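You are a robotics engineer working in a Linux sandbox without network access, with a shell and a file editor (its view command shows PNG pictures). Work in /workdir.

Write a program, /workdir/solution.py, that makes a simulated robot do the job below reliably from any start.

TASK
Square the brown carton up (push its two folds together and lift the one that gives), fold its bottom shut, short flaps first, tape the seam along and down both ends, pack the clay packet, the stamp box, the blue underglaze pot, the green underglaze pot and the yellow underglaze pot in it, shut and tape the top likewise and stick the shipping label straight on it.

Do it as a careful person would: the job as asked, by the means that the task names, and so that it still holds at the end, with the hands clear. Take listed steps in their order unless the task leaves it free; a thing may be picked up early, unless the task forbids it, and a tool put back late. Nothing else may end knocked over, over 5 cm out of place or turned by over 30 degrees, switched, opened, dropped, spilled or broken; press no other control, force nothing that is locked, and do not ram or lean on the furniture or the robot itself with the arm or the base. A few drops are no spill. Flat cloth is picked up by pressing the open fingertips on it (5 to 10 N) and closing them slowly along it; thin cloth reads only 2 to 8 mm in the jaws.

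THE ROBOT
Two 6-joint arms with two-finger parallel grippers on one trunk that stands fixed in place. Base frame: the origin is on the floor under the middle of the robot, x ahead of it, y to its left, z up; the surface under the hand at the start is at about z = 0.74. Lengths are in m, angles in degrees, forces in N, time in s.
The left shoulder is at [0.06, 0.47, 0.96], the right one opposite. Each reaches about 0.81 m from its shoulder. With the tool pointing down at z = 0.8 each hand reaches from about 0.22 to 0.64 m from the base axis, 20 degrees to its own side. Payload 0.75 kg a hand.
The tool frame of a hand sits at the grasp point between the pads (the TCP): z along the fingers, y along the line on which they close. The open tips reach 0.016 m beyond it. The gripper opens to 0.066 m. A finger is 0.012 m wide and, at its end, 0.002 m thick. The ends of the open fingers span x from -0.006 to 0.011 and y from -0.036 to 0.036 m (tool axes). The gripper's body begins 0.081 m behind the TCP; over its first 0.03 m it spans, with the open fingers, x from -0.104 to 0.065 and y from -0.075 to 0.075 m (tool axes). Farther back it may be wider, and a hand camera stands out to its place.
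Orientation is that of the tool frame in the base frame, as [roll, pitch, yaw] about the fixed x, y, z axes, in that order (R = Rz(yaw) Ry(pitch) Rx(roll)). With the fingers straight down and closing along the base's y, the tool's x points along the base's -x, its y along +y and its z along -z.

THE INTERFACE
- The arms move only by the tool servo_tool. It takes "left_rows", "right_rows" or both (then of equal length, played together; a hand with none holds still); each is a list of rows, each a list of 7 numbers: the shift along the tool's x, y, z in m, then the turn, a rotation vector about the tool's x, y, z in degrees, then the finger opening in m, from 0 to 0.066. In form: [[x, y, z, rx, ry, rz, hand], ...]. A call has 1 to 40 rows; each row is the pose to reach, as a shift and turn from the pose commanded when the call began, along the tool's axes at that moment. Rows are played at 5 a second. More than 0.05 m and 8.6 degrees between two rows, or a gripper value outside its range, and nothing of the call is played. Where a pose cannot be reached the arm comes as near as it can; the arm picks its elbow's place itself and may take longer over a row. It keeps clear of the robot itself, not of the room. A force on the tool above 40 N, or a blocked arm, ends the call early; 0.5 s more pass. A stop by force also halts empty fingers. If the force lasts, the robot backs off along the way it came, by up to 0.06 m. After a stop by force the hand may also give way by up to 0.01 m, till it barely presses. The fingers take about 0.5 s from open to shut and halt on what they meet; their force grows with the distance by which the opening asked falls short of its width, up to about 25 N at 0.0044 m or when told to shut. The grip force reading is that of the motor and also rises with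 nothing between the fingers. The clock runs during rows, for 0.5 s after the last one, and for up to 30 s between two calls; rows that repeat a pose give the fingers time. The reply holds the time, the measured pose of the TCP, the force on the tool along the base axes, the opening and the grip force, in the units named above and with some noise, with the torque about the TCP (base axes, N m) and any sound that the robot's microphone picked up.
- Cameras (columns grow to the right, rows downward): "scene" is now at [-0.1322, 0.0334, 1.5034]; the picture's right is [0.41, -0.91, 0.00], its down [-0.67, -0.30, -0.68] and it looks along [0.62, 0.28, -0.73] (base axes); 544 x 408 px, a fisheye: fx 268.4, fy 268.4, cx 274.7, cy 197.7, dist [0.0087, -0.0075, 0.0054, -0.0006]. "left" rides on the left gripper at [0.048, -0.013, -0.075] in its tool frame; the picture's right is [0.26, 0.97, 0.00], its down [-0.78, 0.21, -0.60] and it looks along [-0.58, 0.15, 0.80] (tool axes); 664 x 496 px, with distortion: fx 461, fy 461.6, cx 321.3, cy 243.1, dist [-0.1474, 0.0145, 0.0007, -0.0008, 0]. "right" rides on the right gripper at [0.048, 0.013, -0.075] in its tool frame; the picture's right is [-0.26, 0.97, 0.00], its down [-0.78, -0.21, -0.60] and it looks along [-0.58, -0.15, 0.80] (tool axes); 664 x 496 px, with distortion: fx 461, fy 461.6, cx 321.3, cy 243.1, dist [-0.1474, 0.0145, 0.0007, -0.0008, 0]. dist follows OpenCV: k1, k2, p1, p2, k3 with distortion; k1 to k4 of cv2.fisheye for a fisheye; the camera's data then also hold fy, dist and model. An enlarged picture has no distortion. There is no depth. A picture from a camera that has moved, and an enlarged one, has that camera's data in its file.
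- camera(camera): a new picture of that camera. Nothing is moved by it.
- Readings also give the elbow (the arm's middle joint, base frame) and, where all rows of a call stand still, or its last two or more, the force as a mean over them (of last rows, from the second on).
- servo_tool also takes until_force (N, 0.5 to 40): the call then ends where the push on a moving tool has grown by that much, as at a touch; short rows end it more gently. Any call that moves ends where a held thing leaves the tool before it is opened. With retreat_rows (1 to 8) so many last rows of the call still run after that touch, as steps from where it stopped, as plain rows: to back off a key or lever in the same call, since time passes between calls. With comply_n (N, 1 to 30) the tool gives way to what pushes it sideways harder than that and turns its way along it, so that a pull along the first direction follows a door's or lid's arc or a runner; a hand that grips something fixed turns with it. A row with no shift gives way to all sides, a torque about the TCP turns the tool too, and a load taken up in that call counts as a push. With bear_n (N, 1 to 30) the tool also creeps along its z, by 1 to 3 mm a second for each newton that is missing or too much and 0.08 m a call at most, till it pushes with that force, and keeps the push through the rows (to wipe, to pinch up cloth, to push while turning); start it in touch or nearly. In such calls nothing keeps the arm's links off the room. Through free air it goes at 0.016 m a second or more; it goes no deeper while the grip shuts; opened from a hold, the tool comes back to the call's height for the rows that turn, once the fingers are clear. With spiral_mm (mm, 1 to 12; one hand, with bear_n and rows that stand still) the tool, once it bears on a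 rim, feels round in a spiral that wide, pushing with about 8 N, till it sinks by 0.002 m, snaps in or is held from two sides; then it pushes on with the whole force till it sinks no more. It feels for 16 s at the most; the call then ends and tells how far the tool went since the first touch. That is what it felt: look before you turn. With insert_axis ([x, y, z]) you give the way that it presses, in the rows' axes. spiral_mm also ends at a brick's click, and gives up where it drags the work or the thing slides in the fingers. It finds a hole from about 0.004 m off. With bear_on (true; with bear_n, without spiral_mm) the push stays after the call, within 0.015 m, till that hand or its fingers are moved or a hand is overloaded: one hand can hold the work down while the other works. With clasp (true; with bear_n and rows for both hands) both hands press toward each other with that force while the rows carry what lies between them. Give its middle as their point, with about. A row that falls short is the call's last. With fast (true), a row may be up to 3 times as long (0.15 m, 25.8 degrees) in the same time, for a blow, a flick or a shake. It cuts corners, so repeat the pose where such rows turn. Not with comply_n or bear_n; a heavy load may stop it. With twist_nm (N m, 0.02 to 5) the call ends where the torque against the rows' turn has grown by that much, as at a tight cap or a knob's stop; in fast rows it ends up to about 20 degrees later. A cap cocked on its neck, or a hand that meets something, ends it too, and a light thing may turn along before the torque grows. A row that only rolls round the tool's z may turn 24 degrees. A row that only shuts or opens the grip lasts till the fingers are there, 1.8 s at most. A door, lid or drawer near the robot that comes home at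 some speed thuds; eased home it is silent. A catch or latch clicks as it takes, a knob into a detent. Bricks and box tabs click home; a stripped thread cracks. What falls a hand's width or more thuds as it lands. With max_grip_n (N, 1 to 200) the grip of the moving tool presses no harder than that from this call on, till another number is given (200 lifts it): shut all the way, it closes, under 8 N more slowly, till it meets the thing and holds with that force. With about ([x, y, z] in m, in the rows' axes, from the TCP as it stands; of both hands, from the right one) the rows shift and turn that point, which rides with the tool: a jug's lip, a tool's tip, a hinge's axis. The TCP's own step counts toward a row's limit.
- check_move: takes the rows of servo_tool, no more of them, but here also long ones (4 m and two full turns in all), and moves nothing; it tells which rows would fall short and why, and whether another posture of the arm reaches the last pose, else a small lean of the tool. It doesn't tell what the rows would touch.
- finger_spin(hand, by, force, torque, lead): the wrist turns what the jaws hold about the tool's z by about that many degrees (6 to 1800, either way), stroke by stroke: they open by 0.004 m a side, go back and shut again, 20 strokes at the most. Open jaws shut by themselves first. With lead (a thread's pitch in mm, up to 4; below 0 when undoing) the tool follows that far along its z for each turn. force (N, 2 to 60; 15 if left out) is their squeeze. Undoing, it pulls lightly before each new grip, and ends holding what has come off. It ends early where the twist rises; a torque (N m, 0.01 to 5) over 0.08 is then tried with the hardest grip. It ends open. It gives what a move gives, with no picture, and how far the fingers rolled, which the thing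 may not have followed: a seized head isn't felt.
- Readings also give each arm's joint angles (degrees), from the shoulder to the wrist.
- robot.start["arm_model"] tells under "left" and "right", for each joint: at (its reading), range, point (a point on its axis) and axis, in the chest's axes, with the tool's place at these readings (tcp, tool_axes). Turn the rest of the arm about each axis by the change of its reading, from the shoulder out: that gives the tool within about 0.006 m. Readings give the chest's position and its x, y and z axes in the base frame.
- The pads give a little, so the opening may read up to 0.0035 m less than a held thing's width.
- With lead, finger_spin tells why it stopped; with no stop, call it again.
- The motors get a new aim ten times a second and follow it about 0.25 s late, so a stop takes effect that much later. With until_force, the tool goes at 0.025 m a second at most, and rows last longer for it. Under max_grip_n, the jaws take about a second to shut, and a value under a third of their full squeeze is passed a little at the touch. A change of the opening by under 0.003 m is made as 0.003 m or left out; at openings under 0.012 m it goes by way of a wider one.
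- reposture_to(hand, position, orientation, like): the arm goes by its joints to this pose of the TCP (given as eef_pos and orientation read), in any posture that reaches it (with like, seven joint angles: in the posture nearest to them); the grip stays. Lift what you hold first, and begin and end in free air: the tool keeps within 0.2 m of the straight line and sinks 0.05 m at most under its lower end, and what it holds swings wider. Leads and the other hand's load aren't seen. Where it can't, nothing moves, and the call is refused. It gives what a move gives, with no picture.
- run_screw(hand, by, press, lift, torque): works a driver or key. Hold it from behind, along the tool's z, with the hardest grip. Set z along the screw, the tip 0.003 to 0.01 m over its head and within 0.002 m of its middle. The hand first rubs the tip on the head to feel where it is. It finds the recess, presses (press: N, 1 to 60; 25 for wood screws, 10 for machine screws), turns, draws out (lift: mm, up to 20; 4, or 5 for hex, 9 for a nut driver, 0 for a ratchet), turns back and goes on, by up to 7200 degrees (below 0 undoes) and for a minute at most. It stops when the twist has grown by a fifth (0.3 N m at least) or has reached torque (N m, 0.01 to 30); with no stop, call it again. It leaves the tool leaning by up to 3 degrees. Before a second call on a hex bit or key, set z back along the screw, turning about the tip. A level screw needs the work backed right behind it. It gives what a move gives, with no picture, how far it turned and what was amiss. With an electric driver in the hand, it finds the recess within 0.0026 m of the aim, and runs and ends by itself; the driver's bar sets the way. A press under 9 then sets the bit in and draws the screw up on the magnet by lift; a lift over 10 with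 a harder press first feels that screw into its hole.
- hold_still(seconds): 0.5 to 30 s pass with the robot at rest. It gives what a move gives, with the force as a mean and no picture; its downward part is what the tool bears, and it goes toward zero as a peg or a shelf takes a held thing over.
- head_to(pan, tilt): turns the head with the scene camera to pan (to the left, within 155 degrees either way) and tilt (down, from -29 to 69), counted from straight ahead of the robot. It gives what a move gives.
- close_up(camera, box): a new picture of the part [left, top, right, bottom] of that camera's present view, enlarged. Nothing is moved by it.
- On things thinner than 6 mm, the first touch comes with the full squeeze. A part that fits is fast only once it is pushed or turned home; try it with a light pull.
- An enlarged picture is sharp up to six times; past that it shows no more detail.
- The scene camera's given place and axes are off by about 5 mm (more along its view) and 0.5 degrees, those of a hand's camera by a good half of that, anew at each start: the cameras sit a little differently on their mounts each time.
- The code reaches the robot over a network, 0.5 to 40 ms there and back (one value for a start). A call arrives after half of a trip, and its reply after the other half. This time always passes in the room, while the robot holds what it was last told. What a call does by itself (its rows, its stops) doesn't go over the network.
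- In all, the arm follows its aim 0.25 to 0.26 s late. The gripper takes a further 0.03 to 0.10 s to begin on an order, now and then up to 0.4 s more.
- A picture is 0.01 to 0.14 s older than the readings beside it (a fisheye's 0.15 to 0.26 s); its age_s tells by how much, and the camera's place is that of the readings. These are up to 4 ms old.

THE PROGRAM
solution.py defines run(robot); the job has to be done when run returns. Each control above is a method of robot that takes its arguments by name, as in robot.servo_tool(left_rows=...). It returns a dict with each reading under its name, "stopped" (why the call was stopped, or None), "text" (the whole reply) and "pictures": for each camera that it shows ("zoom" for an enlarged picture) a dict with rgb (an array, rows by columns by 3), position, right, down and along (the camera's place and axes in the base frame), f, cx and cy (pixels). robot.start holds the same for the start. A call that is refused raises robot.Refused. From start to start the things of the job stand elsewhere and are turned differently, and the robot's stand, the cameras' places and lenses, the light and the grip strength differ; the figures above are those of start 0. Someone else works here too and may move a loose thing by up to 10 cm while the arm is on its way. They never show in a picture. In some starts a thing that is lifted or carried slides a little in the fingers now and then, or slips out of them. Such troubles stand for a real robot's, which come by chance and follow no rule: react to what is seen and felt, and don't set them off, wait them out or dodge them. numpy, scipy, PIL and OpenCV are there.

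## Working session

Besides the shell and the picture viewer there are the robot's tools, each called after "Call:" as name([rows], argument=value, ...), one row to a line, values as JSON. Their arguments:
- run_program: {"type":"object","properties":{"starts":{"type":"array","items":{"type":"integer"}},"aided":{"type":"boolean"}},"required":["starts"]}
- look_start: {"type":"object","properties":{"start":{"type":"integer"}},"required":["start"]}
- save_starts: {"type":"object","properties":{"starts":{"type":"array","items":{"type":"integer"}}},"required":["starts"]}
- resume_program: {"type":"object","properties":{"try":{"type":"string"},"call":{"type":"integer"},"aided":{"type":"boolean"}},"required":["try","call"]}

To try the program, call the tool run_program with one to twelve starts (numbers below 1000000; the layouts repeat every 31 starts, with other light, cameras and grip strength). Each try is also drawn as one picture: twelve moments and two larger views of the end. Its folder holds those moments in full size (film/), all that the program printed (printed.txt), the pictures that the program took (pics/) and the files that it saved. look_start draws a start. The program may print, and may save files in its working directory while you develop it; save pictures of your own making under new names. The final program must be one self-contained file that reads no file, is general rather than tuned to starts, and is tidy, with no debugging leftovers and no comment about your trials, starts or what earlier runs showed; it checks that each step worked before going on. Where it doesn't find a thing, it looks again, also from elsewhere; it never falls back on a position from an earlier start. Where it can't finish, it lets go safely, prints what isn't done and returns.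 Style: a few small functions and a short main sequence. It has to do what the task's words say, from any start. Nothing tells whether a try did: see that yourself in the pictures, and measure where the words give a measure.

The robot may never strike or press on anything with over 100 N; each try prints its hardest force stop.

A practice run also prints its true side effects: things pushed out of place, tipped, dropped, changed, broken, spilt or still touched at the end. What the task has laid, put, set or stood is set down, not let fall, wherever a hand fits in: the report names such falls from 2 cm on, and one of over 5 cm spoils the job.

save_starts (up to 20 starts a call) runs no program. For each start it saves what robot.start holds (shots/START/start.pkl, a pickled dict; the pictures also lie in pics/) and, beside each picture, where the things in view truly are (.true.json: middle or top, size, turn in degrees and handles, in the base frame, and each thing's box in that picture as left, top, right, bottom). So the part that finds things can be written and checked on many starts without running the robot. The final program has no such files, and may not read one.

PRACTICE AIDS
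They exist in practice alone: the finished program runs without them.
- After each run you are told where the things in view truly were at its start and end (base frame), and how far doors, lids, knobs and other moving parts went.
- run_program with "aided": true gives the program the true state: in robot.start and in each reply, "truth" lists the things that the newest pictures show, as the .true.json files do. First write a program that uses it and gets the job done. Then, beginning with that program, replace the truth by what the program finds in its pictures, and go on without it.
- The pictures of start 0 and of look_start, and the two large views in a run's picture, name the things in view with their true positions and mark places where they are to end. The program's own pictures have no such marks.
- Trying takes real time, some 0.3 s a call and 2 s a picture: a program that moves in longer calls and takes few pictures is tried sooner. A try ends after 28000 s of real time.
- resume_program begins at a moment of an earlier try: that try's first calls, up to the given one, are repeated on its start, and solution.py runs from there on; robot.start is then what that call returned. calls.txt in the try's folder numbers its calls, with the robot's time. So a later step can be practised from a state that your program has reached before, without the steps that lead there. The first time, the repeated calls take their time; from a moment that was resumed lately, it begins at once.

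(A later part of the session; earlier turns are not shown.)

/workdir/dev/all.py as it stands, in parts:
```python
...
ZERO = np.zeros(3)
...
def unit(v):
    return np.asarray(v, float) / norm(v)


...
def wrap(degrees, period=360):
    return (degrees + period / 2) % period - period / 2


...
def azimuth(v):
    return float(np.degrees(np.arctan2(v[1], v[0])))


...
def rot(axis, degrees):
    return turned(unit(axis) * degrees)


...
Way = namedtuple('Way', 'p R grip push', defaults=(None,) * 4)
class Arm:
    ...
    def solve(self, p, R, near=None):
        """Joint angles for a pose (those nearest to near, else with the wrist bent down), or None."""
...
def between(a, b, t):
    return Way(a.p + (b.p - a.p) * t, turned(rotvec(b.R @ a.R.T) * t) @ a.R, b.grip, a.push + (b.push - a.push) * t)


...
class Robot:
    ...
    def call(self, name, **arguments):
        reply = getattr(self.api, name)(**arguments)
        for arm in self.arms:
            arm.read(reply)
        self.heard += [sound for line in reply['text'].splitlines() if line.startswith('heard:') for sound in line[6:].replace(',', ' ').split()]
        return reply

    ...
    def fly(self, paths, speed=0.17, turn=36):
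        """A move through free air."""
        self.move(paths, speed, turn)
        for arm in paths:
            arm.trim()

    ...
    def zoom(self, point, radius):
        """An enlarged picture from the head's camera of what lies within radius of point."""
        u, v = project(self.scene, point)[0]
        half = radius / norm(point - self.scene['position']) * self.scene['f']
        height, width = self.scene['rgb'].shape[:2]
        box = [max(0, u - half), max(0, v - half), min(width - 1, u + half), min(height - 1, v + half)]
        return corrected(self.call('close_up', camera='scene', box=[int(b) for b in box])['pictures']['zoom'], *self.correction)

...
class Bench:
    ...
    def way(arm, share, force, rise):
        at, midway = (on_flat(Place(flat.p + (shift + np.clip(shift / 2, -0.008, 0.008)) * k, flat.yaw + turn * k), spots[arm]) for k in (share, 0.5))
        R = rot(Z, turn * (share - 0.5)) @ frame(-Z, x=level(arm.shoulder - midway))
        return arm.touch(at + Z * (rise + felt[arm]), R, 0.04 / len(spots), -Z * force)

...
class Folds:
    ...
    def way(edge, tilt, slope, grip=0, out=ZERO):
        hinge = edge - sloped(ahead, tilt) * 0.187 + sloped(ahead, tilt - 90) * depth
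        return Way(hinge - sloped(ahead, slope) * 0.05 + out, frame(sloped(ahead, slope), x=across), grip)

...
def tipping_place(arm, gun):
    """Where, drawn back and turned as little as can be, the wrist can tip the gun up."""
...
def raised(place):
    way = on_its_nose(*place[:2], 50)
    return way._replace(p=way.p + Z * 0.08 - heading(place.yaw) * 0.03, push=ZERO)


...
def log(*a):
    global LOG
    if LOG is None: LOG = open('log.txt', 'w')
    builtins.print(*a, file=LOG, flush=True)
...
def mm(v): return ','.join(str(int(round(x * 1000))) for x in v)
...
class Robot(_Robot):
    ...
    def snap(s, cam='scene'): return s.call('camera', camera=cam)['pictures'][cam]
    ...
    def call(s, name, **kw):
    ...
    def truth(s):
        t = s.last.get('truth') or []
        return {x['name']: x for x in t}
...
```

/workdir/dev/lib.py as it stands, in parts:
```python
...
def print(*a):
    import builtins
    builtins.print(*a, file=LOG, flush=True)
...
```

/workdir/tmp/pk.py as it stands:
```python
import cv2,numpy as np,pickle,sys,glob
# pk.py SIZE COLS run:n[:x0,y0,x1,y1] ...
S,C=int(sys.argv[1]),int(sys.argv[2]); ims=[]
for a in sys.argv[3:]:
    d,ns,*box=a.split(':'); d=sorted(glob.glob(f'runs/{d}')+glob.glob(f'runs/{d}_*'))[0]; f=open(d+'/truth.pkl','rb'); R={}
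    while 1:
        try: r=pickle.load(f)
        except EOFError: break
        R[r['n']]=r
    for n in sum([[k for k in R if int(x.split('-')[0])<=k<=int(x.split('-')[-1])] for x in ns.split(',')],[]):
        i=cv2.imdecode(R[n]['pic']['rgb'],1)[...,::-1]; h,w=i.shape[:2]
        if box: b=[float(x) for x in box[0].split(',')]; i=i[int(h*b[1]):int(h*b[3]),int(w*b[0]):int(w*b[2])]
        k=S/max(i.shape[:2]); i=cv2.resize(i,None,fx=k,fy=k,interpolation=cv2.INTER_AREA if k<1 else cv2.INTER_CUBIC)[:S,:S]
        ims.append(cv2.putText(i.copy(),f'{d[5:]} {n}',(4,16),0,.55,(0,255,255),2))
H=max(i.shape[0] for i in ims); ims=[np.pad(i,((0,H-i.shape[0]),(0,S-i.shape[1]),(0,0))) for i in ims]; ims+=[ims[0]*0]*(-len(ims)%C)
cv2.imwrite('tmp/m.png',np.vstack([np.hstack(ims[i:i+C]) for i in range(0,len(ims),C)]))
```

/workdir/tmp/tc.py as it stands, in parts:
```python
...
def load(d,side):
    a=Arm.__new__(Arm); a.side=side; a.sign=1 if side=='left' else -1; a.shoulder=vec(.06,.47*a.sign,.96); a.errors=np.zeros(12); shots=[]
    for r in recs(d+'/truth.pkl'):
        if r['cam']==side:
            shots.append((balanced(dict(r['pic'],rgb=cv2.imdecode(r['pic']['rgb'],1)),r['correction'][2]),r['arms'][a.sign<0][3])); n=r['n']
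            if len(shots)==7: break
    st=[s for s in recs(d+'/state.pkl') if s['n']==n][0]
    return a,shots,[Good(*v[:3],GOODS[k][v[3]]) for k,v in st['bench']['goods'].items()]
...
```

```bash
cd /workdir; cat dev/dbg.py | head -150; cat dev/f.sh dev/b.sh
```

```text
# ---- DEV ONLY
import builtins, json, pickle, sys
np.set_printoptions(precision=4, suppress=True, linewidth=200)
LOG = None
RESUME = None
CHECK = 0
def log(*a):
    global LOG
    if LOG is None: LOG = open('log.txt', 'w')
    builtins.print(*a, file=LOG, flush=True)
def where():
    import traceback; return '>'.join(f.name for f in traceback.extract_stack() if 'solution' in f.filename and f.name not in('run','main','play','move','call','where','<lambda>','<genexpr>'))
def GunOf(p, yaw, k): return Gun(p, yaw, k is True)
def mm(v): return ','.join(str(int(round(x * 1000))) for x in v)
def ii(v): return ','.join(str(int(round(x))) for x in v)
Arm.__str__ = lambda s: f"{s.side[0].upper()} p{mm(s.p)} e{mm(s.p-s.goal.p)} r{ii(rotvec(s.R@s.goal.R.T))} f{ii(s.force)} w{s.width*1000:.0f} q{ii(s.q)} |"
_Robot = Robot
class Robot(_Robot):
    tag = bench = trace = None; cams = ()
    def snap(s, cam='scene'): return s.call('camera', camera=cam)['pictures'][cam]
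    def __init__(s, api):
        s.n = 0; s.last = api.start; s.quiet = False; s.mem = {}; s.heard = []
        if RESUME:
            s.api = api; r0 = api.start if 'left_eef_pos' in api.start else api.hold_still(seconds=.5); st = min(pickle.loads(RESUME), key=lambda st: sum(norm(st[k]['p'] - r0[k + '_eef_pos']) for k in ('left', 'right'))); s.n = st['n'] + (r0 is not api.start); s.mem = st['mem']
            s.left, s.right = Arm.__new__(Arm), Arm.__new__(Arm); s.arms = (s.left, s.right)
            for a, k in zip(s.arms, ('left', 'right')): a.hold(0, ZERO, ZERO); a.errors = np.zeros(12); a.__dict__.update(st[k]); a.goal = Way(*a.goal); a.goal_q = a.q + a.errors[:6]; a.__dict__.setdefault('as_read', (a.p, a.R))
            s.scene = dict(st['scene'], rgb=np.zeros((408, 544, 3), np.uint8)); s.correction = st.get('correction', (ZERO, np.eye(3), np.ones(3, np.float32)))
            if st.get('bench'):
                s.bench = Bench.__new__(Bench); s.bench.__dict__.update(dict(tube=None, box=None)); s.bench.__dict__.update({k: ({'tube': Tube, 'box': Box, 'gun': GunOf, 'gun_home': GunOf}.get(k, Place)(*v) if isinstance(v, tuple) else {n: Good(*p[:3], GOODS[n][p[3] if len(p) > 3 else 0]) for n, p in v.items()} if isinstance(v, dict) else v) for k, v in st['bench'].items()}, bot=s)
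                s.bench.__dict__.setdefault('gun_home', s.bench.gun)
        else: super().__init__(api)
        s.sf = open('state.pkl', 'wb'); s.tf = open('truth.pkl', 'wb')
    def save(s):
        st = dict(n=s.n, mem=s.mem, scene={k: v for k, v in (s.scene or {}).items() if k != 'rgb'}, correction=s.correction, bench=s.bench and {k: (tuple(v) if isinstance(v, tuple) else {n: (*p[:3], int(p.kind is not GOODS[n][0])) for n, p in v.items()} if isinstance(v, dict) else v) for k, v in s.bench.__dict__.items() if k != 'bot'}, **{a.side: dict(a.__dict__, goal=tuple(a.goal)) for a in s.arms})
        pickle.dump(st, s.sf); s.sf.flush()
    def call(s, name, **kw):
        if name == 'servo_tool' and CHECK:
            t = s.api.check_move(**{k: v for k, v in kw.items() if k.endswith('rows')})['text']
            if 'short' in t.replace('no row falls short','') or CHECK>1: log('   ? ', s.n + 1, where(), t[:400].replace('\n',' '))
        s.save(); s.n += 1
        r = s.last = super().call(name, **kw)
        if name in ('camera', 'close_up'):
            for k, p in r['pictures'].items(): pickle.dump(dict(n=s.n, cam=k, tag=s.tag, truth=r.get('truth'), pic=dict(p, rgb=cv2.imencode('.png', p['rgb'])[1]), correction=s.correction, arms=[(a.p, a.R, a.width, a.q) for a in s.arms]), s.tf); s.tf.flush()
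        if name == 'servo_tool':
            extra = [l for l in r['text'].split('\n') if l and not l.startswith(('t:', 'left', 'right', 'chest', 'head', 'stops so far', 'truth'))]
            if extra: log('   !', s.n, where(), *[e[:300] for e in extra])
        return r
    def play(s, steps, options):
        for a in steps[0]:
            q = a.goal_q
            for i, st in enumerate(steps):
                q2 = a.solve(st[a].p, st[a].R, q)
                if q2 is None: log('   ! no IK', s.n + 1, a.side, i, mm(st[a].p), 'd', round(norm(st[a].p - st[a].R @ Z * HAND - a.shoulder), 3), where()); break
                if np.abs(q2 - q).max() > 40: log('   ! jump', s.n + 1, a.side, i, ii(q), ii(q2))
                q = q2
        ok = super().play(steps, options)
        if not s.quiet or ok or s.trace: log(s.n, *steps[0])
        if s.trace: s.zoom(s.bench.box.top, s.trace); s.st(s.bench.box, '   '); [s.snap(c) for c in s.cams]
        return ok
    def truth(s):
        t = s.last.get('truth') or []
        return {x['name']: x for x in t}
    def angles(s):
        T = s.truth()
        log('   T', ' '.join(sorted(''.join(w[0] for w in k.split()[2:4]) + '=' + str(round(t['now'])) for k, t in T.items() if 'now' in t)), *[(mm(t.get('centre', t.get('top'))), t.get('yaw'), t.get('tilt')) for k, t in T.items() if k in ('brown carton', 'brown carton inside')])
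    def st(s, box, k=''):
        T = s.truth(); B = lambda p: mm([(np.array(p) - box.top) @ a for a in (box.t, box.s, Z)])
        log(k, *[n[0] + ':' + B(T['brown carton ' + n + ' wall']['centre']) for n in ('left', 'right') if 'brown carton ' + n + ' wall' in T], *[a.side[0].upper() + B(a.tip()) + ' e' + mm(a.p - a.goal.p) for a in s.arms],
            ' '.join(sorted(''.join(w[0] for w in k.split()[2:4]) + '=' + str(round(t['now'])) for k, t in T.items() if 'now' in t and 'back wall' not in k and 'right wall' not in k)))
    def gun(s):
        t = s.truth().get('red tape gun'); log('   G', t and {k: v for k, v in t.items() if k in ('centre', 'yaw', 'tilt', 'handles', 'foot_top_z')})
    def parts(s, word='carton'):
        for k, t in s.truth().items():
            if word in k: log('   P', k, *[t[x] for x in ('centre', 'top', 'size', 'yaw', 'tilt', 'now', 'foot_top_z') if x in t])
def rep(b,box,k=''):
    R=b.right; g=b.truth().get('red tape gun'); T=b.truth()
    ang=' '.join(sorted(''.join(w[0] for w in n.split()[2:4])+'='+str(round(t['now'])) for n,t in T.items() if 'now' in t and 'back wall' not in n and 'right wall' not in n))
    B=lambda p:mm([(np.array(p)-box.top)@a for a in(box.t,box.s,Z)])
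    if not g: return log(k,'no gun',ang)
    h=np.array(g['handles'][0]); d=unit(np.array(g['centre'])-h); G0=R.R@GUN_GRIP.R.T; gz=unit(np.cross(d,G0[:,1])); gx=cos(11)*d-sin(11)*np.cross(gz,d); gy=np.cross(gz,gx)
    e=d@R.R; log(k,'pv',round(54-np.degrees(np.arctan2(e[0],e[2]))),round(np.degrees(np.arcsin(e[1]))+11),'true',B(h+gx*.235+gy*ROLLER[1]),'be',round(np.degrees(np.arctan2(-gx[2],-gx@box.t))),'ln',round(np.degrees(np.arcsin(gx@box.s))),'f',ii([R.force@a for a in(box.t,box.s,Z)]),*[n[0]+':'+B(T['brown carton '+n+' wall']['centre']) for n in('left',) if 'brown carton '+n+' wall' in T],*[x for x in ang.split() if 5<int(x[3:])<87])
def loadpic(f):
    p = json.load(open(f[:-4] + '.json')); p['rgb'] = cv2.imread(f)[..., ::-1].copy()
    for k in ('position', 'right', 'down', 'along'): p[k] = np.array(p[k])
    return p
def run(api):
    b = Robot(api)
    try: main(b)
    except Failure as e:
        import traceback; log('FAILURE', e, [(f.name, f.lineno) for f in traceback.extract_tb(e.__traceback__)][1:])
    finally: b.save()
def true_goods(b):
    b.snap(); out={}
    for k,t in b.truth().items():
        n=k.replace(' underglaze','')
        if n in GOODS: out[n]=Place(np.array(t['centre']),t['yaw'] if 'pot' not in n else 90)
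    return out
def true_box(b,z=None,near=110):
    b.snap(); T=b.truth(); C=lambda n:T.get('brown carton'+n) and np.array(T['brown carton'+n]['centre'])
    f,k,l,r=C(''),C(' back wall'),C(' left wall'),C(' right wall')
    if f is not None and k is not None: c=(f+k)/2; az=azimuth(f-k)+90
    elif l is not None and r is not None: c=(l+r)/2; az=azimuth(l-r)
    else: log('   no walls',[n for n in T if 'carton' in n]); return Box(*b.mem['box'])
    box=box_at(level(c,z or c[2]+.052),near+wrap(az-near,180)); b.mem['box']=tuple(box); log('   box',mm(box.top),round(azimuth(box.t),1),'c',mm(c),*([round(azimuth(l-r)%180,1)] if l is not None and r is not None else [])); return box
def true_roller(b,box):
    b.snap(); R=b.right; g=b.truth().get('red tape gun')
    h=np.array(g['handles'][0]); d=unit(np.array(g['centre'])-h); G0=R.R@GUN_GRIP.R.T; gz=unit(np.cross(d,G0[:,1])); gx=cos(11)*d-sin(11)*np.cross(gz,d); gy=np.cross(gz,gx)
    return (h+gx*.235+gy*ROLLER[1]-box.top)@np.column_stack([box.t,box.s,Z])

def _tube(b):
    T=b.truth(); t=T.get('brown carton'); a=[(x['now'] if 'back' not in k else 180-x['now']) for k,x in T.items() if k.endswith('wall') and 'now' in x]
    return t and a and Tube(level(t['centre'],TABLE),t['yaw'],a[0])
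def _box(T,guess):
    C=lambda n:T.get('brown carton'+n) and np.array(T['brown carton'+n]['centre']); y=(T.get('brown carton') or T.get('brown carton inside') or {}).get('yaw')
    a=[(x['now'] if 'back' not in k else 180-x['now']) for k,x in T.items() if k.endswith('wall') and 'now' in x]
    if y is None or not a: return None
    up=1 if guess.top[2]>.9 else -1; u=heading(y); n=heading(y+90*up); v=heading(y+a[0]*up)
    cs=[c+d for c,d in((C(''),v*.075+n*.00175),(C(' back wall'),-v*.075-n*.00175),(C(' left wall'),u*.1117),(C(' right wall'),-u*.1117)) if c is not None]
    A=lambda v,near:v*np.sign(v@near)
    return Box(level(np.mean(cs,axis=0),guess.top[2]),A(u,guess.t),A(v,guess.s))
def see_tube(s,*a,f=Bench.see_tube):
    b=s.bot; b.tag=('tube',tuple(s.tube))
    try: x=f(s,*a)
    finally: b.tag=None
    t=_tube(b); log(b.n,'tube',mm(x.p),ii(x[1:]),*(['err',mm((x.p-t.p)[:2]),ii([x.yaw-t.yaw,x.angle-t.angle])] if t else [])); return x
def see_box(s,long,short,*a,f=Bench.see_box,**k):
    b=s.bot; L=np.broadcast_to(long,2); b.tag=('box',tuple(s.box._replace(flaps=(L[0],short,L[1],short))))
    try: x=f(s,long,short,*a,**k)
    finally: b.tag=None
    t=_box(b.truth(),x); log(b.n,'box',mm(x.top),round(azimuth(x.t)),'skew',round(skew(x)),*(['err',mm((x.top-t.top)[:2]),ii([azimuth(x.t)-azimuth(t.t),skew(x)-skew(t)])] if t else []),ii(x.flaps),flapstr(b)); return x
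def flapstr(b): return ' '.join(sorted(''.join(w[0] for w in k.split()[2:4])+'='+str(round(t['now'])) for k,t in b.truth().items() if 'now' in t and 'wall' not in k and abs(t['now'])>2))
Bench.see_tube=see_tube; Bench.see_box=see_box
def far_view(b,box):
    R=b.right; w=R.touch(box.top-box.t*.21+Z*.02,frame(sloped(box.t,80),x=-box.t),OPEN,ZERO)
    b.swing({R:R.touch(w.p+Z*.09,w.R,OPEN,ZERO)}); b.fly({R:w}); b.snap('right'); b.rest(*b.arms); b.zoom(box.top-Z*.04,.17)
def lab(b):
    t=b.truth().get('shipping label'); L=b.left
    log('   L',t and (mm(t['centre']),t['yaw'],t.get('tilt'),t.get('foot_top_z'),'tool',mm((np.array(t['centre'])-L.tip())@L.R)),'tip',mm(L.tip()),'e',mm(L.p-L.goal.p),'w',round(L.width*1e4))
#!/bin/bash
# f.sh LAST|- [FIRST|-] [RUN:CALL ...] : build the full sequence; LAST '=' runs only the resumed step
cd /workdir; l=$1; f=$2; shift; shift; dev/b.sh full "$@"; printf "\nFIRST='%s'; LAST='%s'\n" "${f/-/}" "${l/-/}" >> solution.py
#!/bin/bash
# b.sh NAME [RUN:CALL ...]   (the state that matches the resumed readings is picked)
cd /workdir; n=$1; shift; cat dev/p?_*.py dev/dbg.py > dev/all.py; cat dev/all.py dev/$n.py > solution.py
if [ -n "$1" ]; then python3 - "$@" <<'PY'
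import sys,glob,pickle
out=[]
for a in sys.argv[1:]:
    r,c=a.split(':'); d=sorted(glob.glob(f'/workdir/runs/{r}*'))[0]
    f=open(d+'/state.pkl','rb'); st=[]
    while True:
        try: st.append(pickle.load(f))
        except EOFError: break
    out.append([x for x in st if x['n']==int(c)][-1]); print(d,c,out[-1]['mem'].get('step'))
open('/workdir/solution.py','a').write(f'\nRESUME = {pickle.dumps(out)!r}\n')
PY
fi
python3 -m py_compile solution.py
```

```bash
cd /workdir; python3 - <<'E'
import glob,re,numpy as np
P={}
for f in glob.glob('runs/1[3-6]?_start*/log.txt'):
    s=int(f.split('start')[1].split('/')[0]); 
    L=[l for l in open(f) if re.match(r'   gun -?\d',l)]
    if L:
        v=[int(x) for x in L[0].split()[1].split(',')]; P[s]=(v[0],v[1],int(L[0].split()[2]))
print(len(P))
a=sorted(((round(np.hypot(v[0]-60,v[1]+470)),s,s%31,v) for s,v in P.items()),reverse=True)
print(a[:25])
E
python3 tmp/pk.py 500 3 164_start160:254-269 164_start172:256-271; ls runs/164_start160/film | head -20
```

```text
98
[(575, 167, 12, (616, -618, -2)), (575, 136, 12, (615, -619, -2)), (574, 43, 12, (614, -621, -2)), (571, 74, 12, (611, -618, -2)), (521, 124, 0, (575, -546, 10)), (520, 155, 0, (574, -548, 10)), (518, 93, 0, (573, -545, 10)), (517, 0, 0, (572, -544, 10)), (514, 158, 3, (570, -534, 175)), (514, 157, 2, (561, -583, 10)), (513, 2, 2, (561, -581, 10)), (511, 126, 2, (559, -581, 10)), (511, 95, 2, (559, -581, 10)), (491, 122, 29, (551, -472, -8)), (490, 153, 29, (550, -470, -8)), (489, 29, 29, (549, -470, -7)), (485, 1021, 29, (545, -471, -8)), (473, 137, 13, (531, -517, 24)), (471, 168, 13, (529, -512, 24)), (469, 75, 13, (527, -513, 24)), (443, 1104, 19, (494, -558, 16)), (440, 96, 3, (494, -544, 10)), (439, 34, 3, (493, -545, 10)), (438, 174, 19, (489, -559, 16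)), (438, 118, 25, (497, -504, 0))]
00_0s.png
01_21s.png
02_67s.png
03_110s.png
04_139s.png
05_177s.png
06_241s.png
07_305s.png
08_383s.png
09_399s.png
10_476s.png
11_563s.png
```

View /workdir/tmp/m.png

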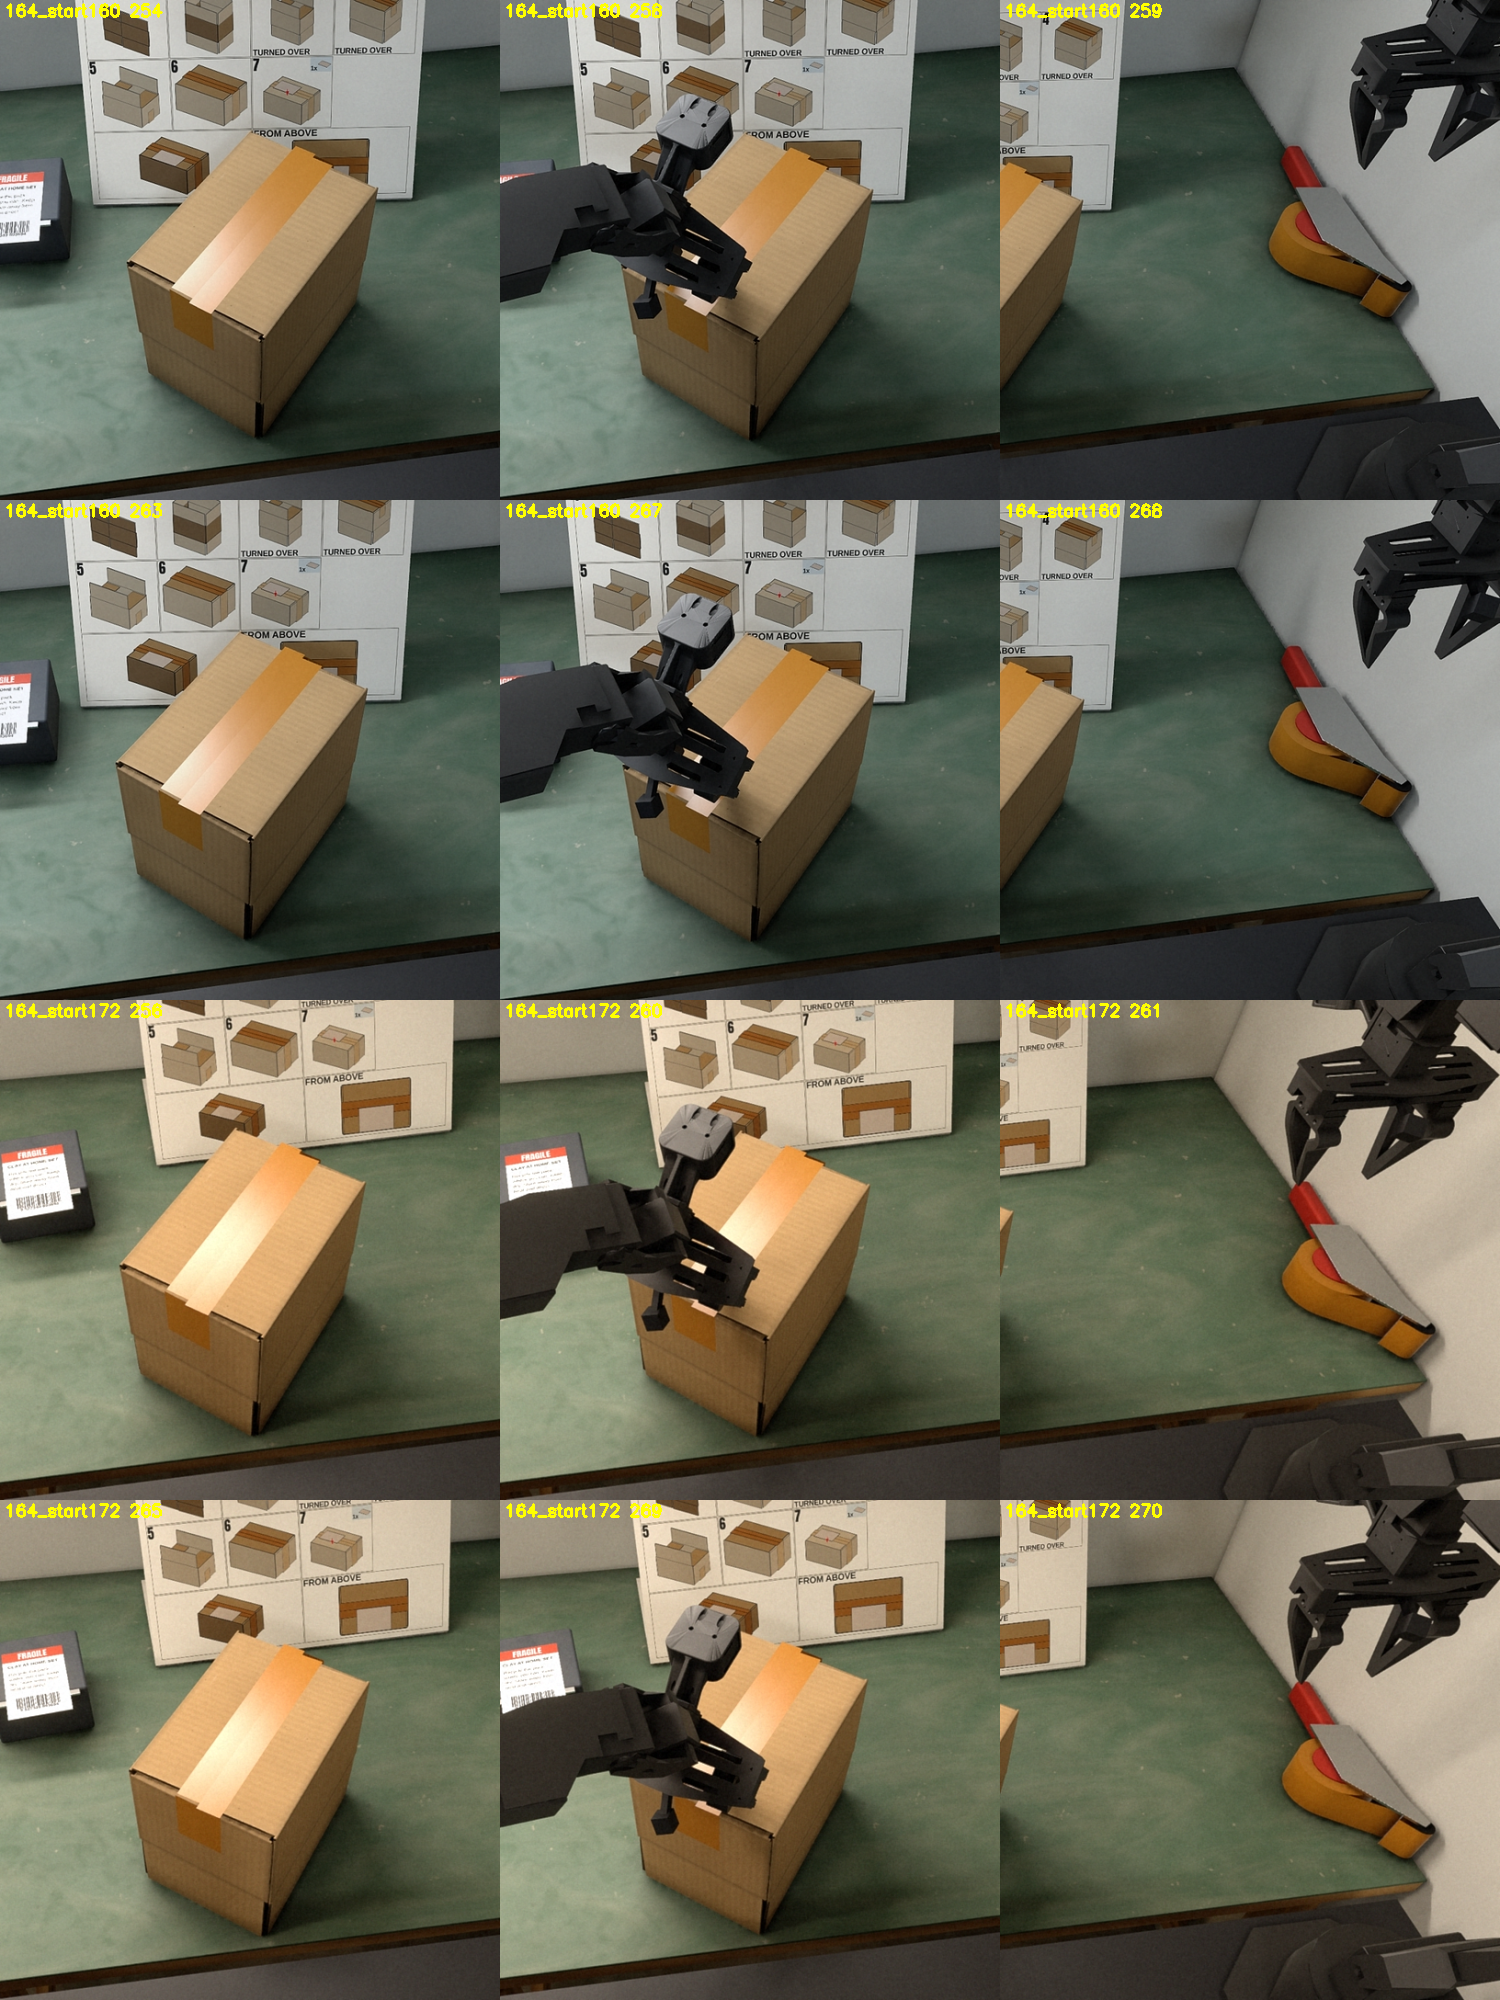

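View /workdir/runs/164_start160/film.png

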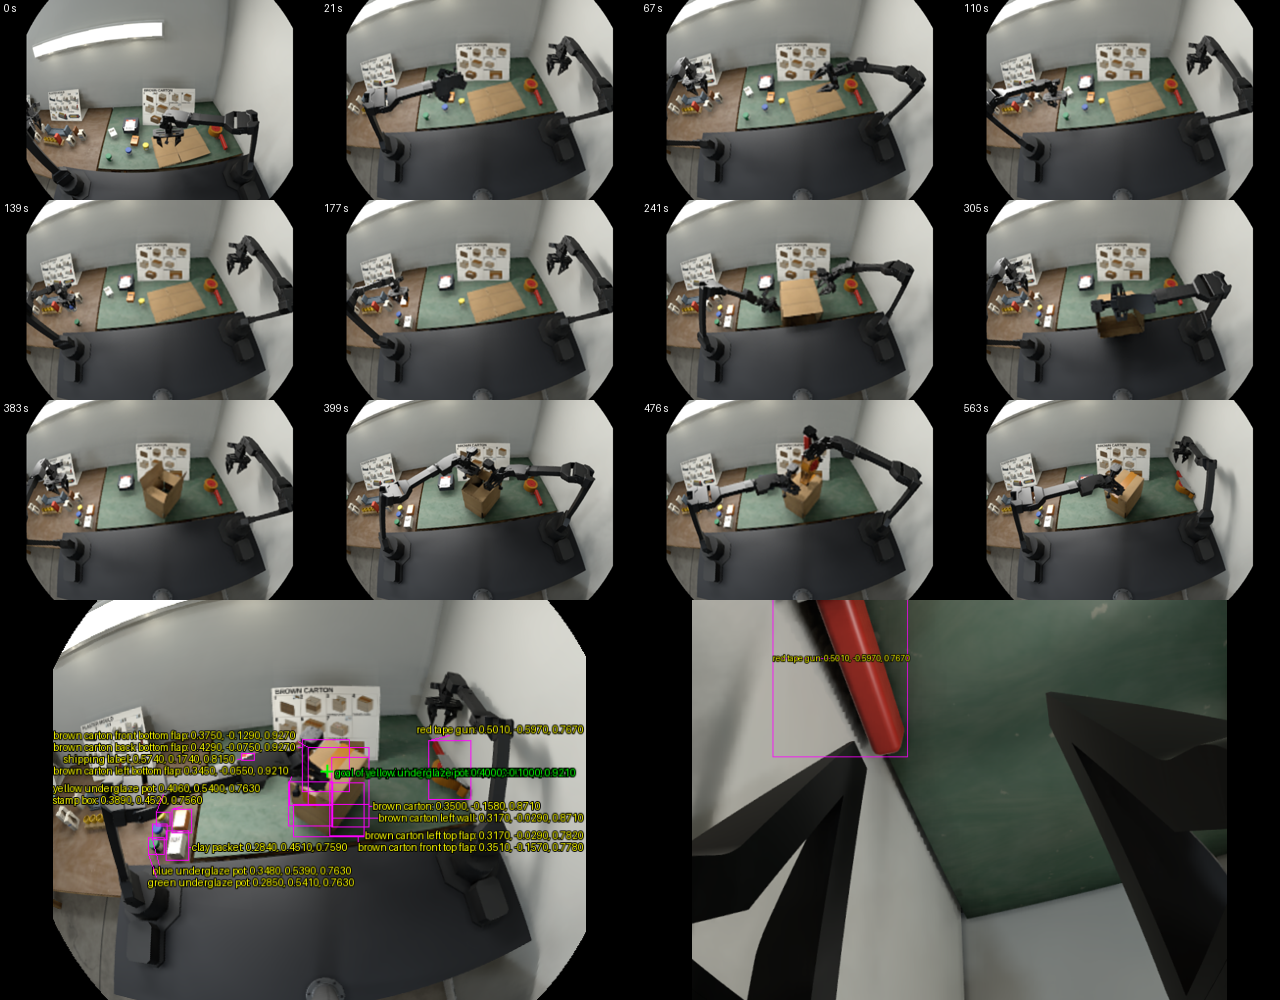

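```bash
cd /workdir; for x in 153_start158:463 153_start160:544 158_start158:519 164_start160:249 164_start172:251; do r=${x%:*}; n=${x#*:}; echo == $x; grep -E "^$n R" runs/$r/log.txt; grep -E "^($((n-2))|$((n-1))|$n) " runs/$r/calls.txt; done; python3 - <<'E'
import pickle,numpy as np
for r,n in (('164_start160',249),('164_start172',251),('153_start160',544),('153_start158',463)):
    f=open(f'/workdir/runs/{r}/state.pkl','rb')
    while True:
        try: s=pickle.load(f)
        except EOFError: break
        if n-4<=s['n']<=n: R=s['right']; print(r,s['n'],R['p'].round(3),round(R['width'],4),R['q'].round(),R['force'].round(1),R['goal'][2])
E
```

```text
== 153_start158:463
463 R p412,-406,1141 e0,0,0 r0,0,0 f-2,0,-1 w0 q4,-8,85,10,91,-33 |
461 973.4 s servo_tool
462 974.1 s servo_tool
463 981.6 s servo_tool
== 153_start160:544
544 R p398,-400,1145 e0,0,0 r0,0,0 f-1,1,-1 w0 q5,-10,87,12,87,-47 |
542 1136.3 s servo_tool
543 1143.3 s servo_tool
544 1145.1 s servo_tool
== 158_start158:519
519 R p418,-418,1132 e0,0,0 r0,0,0 f-1,0,-1 w0 q2,-5,84,10,93,-24 |
517 1091.0 s servo_tool
518 1091.7 s servo_tool
519 1098.9 s servo_tool
== 164_start160:249
249 R p415,-417,1120 e0,0,0 r0,0,0 f-1,2,0 w0 q10,-11,93,-2,78,1 |
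247 514.0 s servo_tool
248 517.4 s servo_tool
249 519.5 s servo_tool
== 164_start172:251
251 R p418,-444,1102 e0,0,0 r0,0,0 f0,-1,-1 w0 q6,-11,96,-5,78,19 |
249 525.0 s servo_tool
250 528.4 s servo_tool
251 531.1 s servo_tool
164_start160 245 [0.224 0.08  1.065] 0.0234 [ 91.  26.  74. -64.  62.  49.] [-0.2 -7.4 -5.3] 0
164_start160 246 [0.26  0.055 1.18 ] 0.023 [ 83.  18.  60. -46.  64.  34.] [ 0.1  1.5 -7.4] 0
164_start160 247 [0.26  0.055 1.182] 0.023 [ 83.  18.  60. -46.  64.  34.] [-0.3  2.7 -4.8] 0
164_start160 248 [ 0.396 -0.406  1.141] 0.0218 [  4. -11.  89.  12.  86. -44.] [-4.6 -0.5 -8.3] 0
164_start160 249 [ 0.415 -0.417  1.12 ] 0.0 [ 10. -11.  93.  -2.  78.   1.] [-0.6  1.5  0.1] 0
164_start172 247 [0.211 0.07  1.072] 0.024 [ 90.  26.  67. -54.  72.  43.] [ 0.3 -8.  -6.4] 0
164_start172 248 [0.251 0.043 1.185] 0.023 [ 82.  20.  50. -37.  78.  28.] [-0.3 -0.5 -7.9] 0
164_start172 249 [0.251 0.042 1.189] 0.023 [ 82.  20.  50. -36.  78.  28.] [-1.2 -0.2 -6.2] 0
164_start172 250 [ 0.4   -0.401  1.14 ] 0.0228 [  4. -10.  88.  13.  89. -43.] [-5.1 -0.5 -8.6] 0
164_start172 251 [ 0.418 -0.444  1.102] 0.0 [  6. -11.  96.  -5.  78.  19.] [-0.3 -0.9 -1.1] 0
153_start160 540 [ 0.476 -0.492  0.876] 0.0218 [ -2.  20. 100.  -1.  59. 167.] [-3.1 -0.1 -3.1] 0
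153_start160 541 [ 0.484 -0.49   0.987] 0.0218 [ -0.  24.  72.  -4.  96. 168.] [-7.2 -0.5 -5.1] 0
153_start160 542 [ 0.484 -0.49   0.988] 0.0218 [ -0.  24.  72.  -4.  96. 168.] [-7.4 -0.5 -6.1] 0
153_start160 543 [ 0.409 -0.407  1.129] 0.0218 [  5.  -7.  86.  11.  88. -28.] [ 6.   0.3 -0.4] 0
153_start160 544 [ 0.398 -0.4    1.145] 0.0 [  5. -10.  87.  12.  87. -47.] [-0.6  0.9 -1.2] 0
153_start158 459 [ 0.55  -0.535  0.874] 0.022 [ -7.  33.  77.  -2.  72. 162.] [-8.   1.2 -3.3] 0
153_start158 460 [ 0.55  -0.535  0.874] 0.0218 [ -7.  33.  77.  -2.  72. 162.] [-7.3  1.  -3.5] 0
153_start158 461 [ 0.558 -0.535  0.986] 0.0218 [ -5.  44.  37.  -6. 114. 162.] [-12.3   1.4  -6.6] 0
153_start158 462 [ 0.558 -0.534  0.987] 0.0218 [ -5.  44.  36.  -6. 114. 162.] [-12.2   0.8  -7.2] 0
153_start158 463 [ 0.412 -0.406  1.141] 0.0 [  4.  -8.  85.  10.  91. -33.] [-2.3 -0.3 -1.1] 0
```

```bash
cd /workdir; cat dev/e204.py; cat > dev/e205.py <<'E'
def gunrel(b,k=''):
    b.snap('right'); R=b.right; g=b.truth().get('red tape gun')
    if not g: b.snap(); g=b.truth().get('red tape gun')
    if not g: return log(k,'nogun',R.width)
    h=np.array(g['handles'][0]); d=unit(np.array(g['centre'])-h); e=d@R.R
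    log(k,'w',round(R.width*1e4),'handle in tool',mm((h-R.p)@R.R),'pv',round(54-np.degrees(np.arctan2(e[0],e[2]))),round(np.degrees(np.arcsin(e[1]))+11),'ff',b.last.get('right_finger_force'),'t',b.last.get('t'))
def main(b):
    R=b.right; b.call('hold_still',seconds=.5); gunrel(b,'start'); b.zoom(R.p,.12)
    home=b.bench.gun_home; place=tipping_place(R,home); way=raised(place); start=R.goal
    roll = R.goal_q[5] - R.solve(way.p, way.R)[5]
    turn = roll + wrap(azimuth(way.R[:, 1]) - azimuth(start.R[:, 1]) - roll); log('turn',turn)
    for k in np.linspace(0,1,13)[1:]:
        s=between(start, Way(way.p, rot(Z, -turn) @ way.R, 0, ZERO), k)
        b.fly({R:s._replace(R=rot(Z,turn*k)@s.R)},turn=39); gunrel(b,round(k,2))
E
dev/b.sh e205 164_start160:248
```

```text
def main(b):
    b.quiet=True; B=b.bench; R=b.right; log(R)
    def look():
        b.zoom(R.p,.2); g=b.truth().get('red tape gun')
        h=np.array(g['handles'][0]); d=unit(np.array(g['centre'])-h)
        log(b.n,'h',mm((h-R.p)@R.R),'dir',ii(100*d@R.R),'tilt',g['tilt'],'w',R.width,mm(R.p),ii(R.q))
    with suppress(Dropped):
        p0=R.goal.p; y1=azimuth(B.box.t)+90
        b.fly({R:[with_gun(GUN_GRIP.p,p0+(vec(.4,-.4,1.14)-p0)*k,rot(Z,10+(y1-10)*k)@rot(Y,50+5*k)) for k in np.linspace(0,1,7)[1:]]},.17,39); log('aloft',R); look()
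    log('end',R)
/workdir/runs/164_start160 248 long
```

Call:
resume_program(try="164_start160", call=248, aided=true)

```text
start 160: the program ran to its end; ended at 521 s after 6 calls; force stops 0; side effects: none; picture: runs/165_start160/film.png
truly, at the start (base frame, m): brown carton middle [0.388, -0.106, 0.742], turned -81.0 degrees; clay packet middle [0.54, 0.319, 0.759], turned -61.0 degrees; brown carton inside top [0.339, -0.114, 0.818], turned -81.0 degrees; stamp box middle [0.465, 0.139, 0.756], turned -99.0 degrees; blue underglaze pot middle [0.369, 0.176, 0.763], turned -87.0 degrees; green underglaze pot middle [0.318, 0.311, 0.763], turned 55.0 degrees; yellow underglaze pot middle [0.404, 0.058, 0.763], turned -6.0 degrees; shipping label middle [0.574, 0.174, 0.815], turned -92.0 degrees; brown carton left bottom flap middle [0.294, -0.086, 0.748], turned to 0.0 degrees (shut 90.0, open 0.0); brown carton front bottom flap middle [0.295, -0.121, 0.742], turned to 0.0 degrees (shut 90.0, open 0.0); brown carton left wall middle [0.382, -0.071, 0.748], turned to 2.0 degrees (shut 90.0, open 0.0); brown carton left top flap middle [0.471, -0.057, 0.748], turned to 0.0 degrees (shut 90.0, open 0.0); brown carton back bottom flap middle [0.319, -0.269, 0.751], turned to 0.0 degrees (shut 90.0, open 0.0); brown carton front top flap middle [0.481, -0.091, 0.742], turned to 0.0 degrees (shut 90.0, open 0.0); brown carton back wall middle [0.412, -0.254, 0.751], turned to 178.0 degrees (shut 90.0, open 0.0); red wedge middle [0.425, 0.786, 0.797], turned -90.0 degrees
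truly, at the end (base frame, m): brown carton middle [0.349, -0.153, 0.871], turned -40.0 degrees; clay packet middle [0.284, 0.451, 0.759], turned -91.0 degrees; brown carton inside top [0.399, -0.095, 0.921], turned -40.0 degrees; stamp box middle [0.389, 0.452, 0.756], turned -90.0 degrees; blue underglaze pot middle [0.348, 0.539, 0.763], turned -86.0 degrees; green underglaze pot middle [0.285, 0.541, 0.763], turned 55.0 degrees; yellow underglaze pot middle [0.406, 0.54, 0.763], turned -6.0 degrees; shipping label middle [0.574, 0.174, 0.815], turned -92.0 degrees; brown carton back bottom flap middle [0.428, -0.069, 0.927], turned to 90.5 degrees (shut 90.0, open 0.0); brown carton back wall middle [0.453, -0.04, 0.871], turned to 92.4 degrees (shut 90.0, open 0.0); brown carton left bottom flap middle [0.344, -0.05, 0.921], turned to 93.4 degrees (shut 90.0, open 0.0); brown carton front bottom flap middle [0.374, -0.124, 0.927], turned to 90.4 degrees (shut 90.0, open 0.0); brown carton left wall middle [0.316, -0.024, 0.871], turned to 87.6 degrees (shut 90.0, open 0.0); brown carton right bottom flap middle [0.458, -0.144, 0.919], turned to 96.3 degrees (shut 90.0, open 0.0); brown carton right wall middle [0.486, -0.169, 0.871], turned to 87.6 degrees (shut 90.0, open 0.0); brown carton left top flap middle [0.316, -0.024, 0.782], turned to -0.0 degrees (shut 90.0, open 0.0)
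truly, parts that move: brown carton left bottom flap turns from 90 (shut) to 0 (open) degrees: 0 at the start, -2.8 to 155 on the way, 93.4 at the end; brown carton front bottom flap turns from 90 (shut) to 0 (open) degrees: 0 at the start, -28.3 to 90.5 on the way, 90.4 at the end; brown carton left wall turns from 90 (shut) to 0 (open) degrees: 2 at the start, 2 to 135 on the way, 87.6 at the end; brown carton left top flap turns from 90 (shut) to 0 (open) degrees: 0 at the start, 0 to 0 on the way, -0 at the end; brown carton back bottom flap turns from 90 (shut) to 0 (open) degrees: 0 at the start, -32.7 to 90.5 on the way, 90.5 at the end; brown carton front top flap turns from 90 (shut) to 0 (open) degrees: 0 at the start, -2 to 4 on the way, 1.1 at the end; brown carton back wall turns from 90 (shut) to 0 (open) degrees: 178 at the start, 45 to 178 on the way, 92.4 at the end; brown carton back top flap turns from 90 (shut) to 0 (open) degrees: 0 at the start, 0 to 6.5 on the way, 1.9 at the end
```

```bash
cd /workdir; cut -c1-220 runs/165_start160/log.txt; python3 tmp/pk.py 600 3 165_start160:249-260
```

```text
start w 218 handle in tool -35,-6,-39 pv 10 1 ff None t None
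turn -218.64236169643763
252 R p407,-408,1132 e1,0,5 r0,0,0 f5,0,2 w22 q7,-11,91,6,81,-24 |
0.08 w 222 handle in tool -12,-1,30 pv 11 0 ff None t None
   ! 254 fly>gets_through stopped in row 1 (right hand): the held thing left the tool; the commanded pose is now the measured one
254 R p407,-409,1130 e0,0,0 r0,0,0 f0,0,-1 w0 q8,-12,92,5,80,-20 |
FAILURE a thing slipped out of the hand [('main', 2450), ('fly', 304), ('move', 299), ('gets_through', 269)]
```

View /workdir/tmp/m.png

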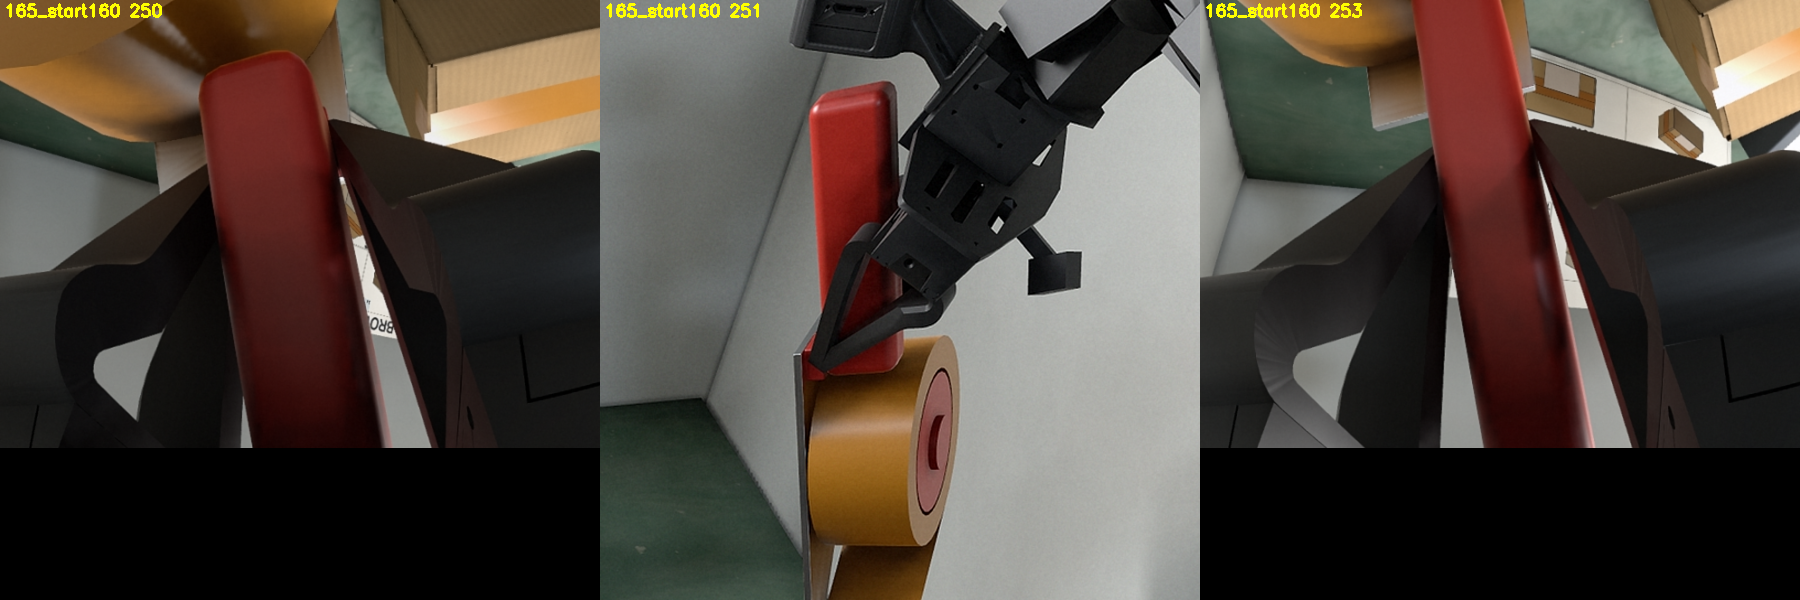

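```bash
cd /workdir; cat > dev/e205.py <<'E'
def gunrel(b,k=''):
    ff=b.last.get('right_finger_force'); t=b.last.get('t'); R=b.right; b.zoom(R.p,.15); g=b.truth().get('red tape gun')
    if not g: return log(k,'nogun',R.width)
    h=np.array(g['handles'][0]); d=unit(np.array(g['centre'])-h); e=d@R.R
    log(k,'w',round(R.width*1e4),'handle in tool',mm((h-R.p)@R.R),'pv',round(54-np.degrees(np.arctan2(e[0],e[2]))),round(np.degrees(np.arcsin(e[1]))+11),'ff',ff,'t',t,'tilt',g['tilt'])
def main(b):
    R=b.right; b.quiet=True
    for i in range(3): b.call('hold_still',seconds=1); gunrel(b,'still')
    for d in (X*.02,-X*.02,Z*.02,-Z*.02): b.fly({R:Way(R.goal.p+d)}); gunrel(b,'shift')
    for d in (-8,8,8,8,8,8): b.fly({R:Way(R=rot(Z,-d)@R.goal.R)}); gunrel(b,'turn %d'%d)
E
dev/b.sh e205 164_start160:248
```

```text
/workdir/runs/164_start160 248 long
```

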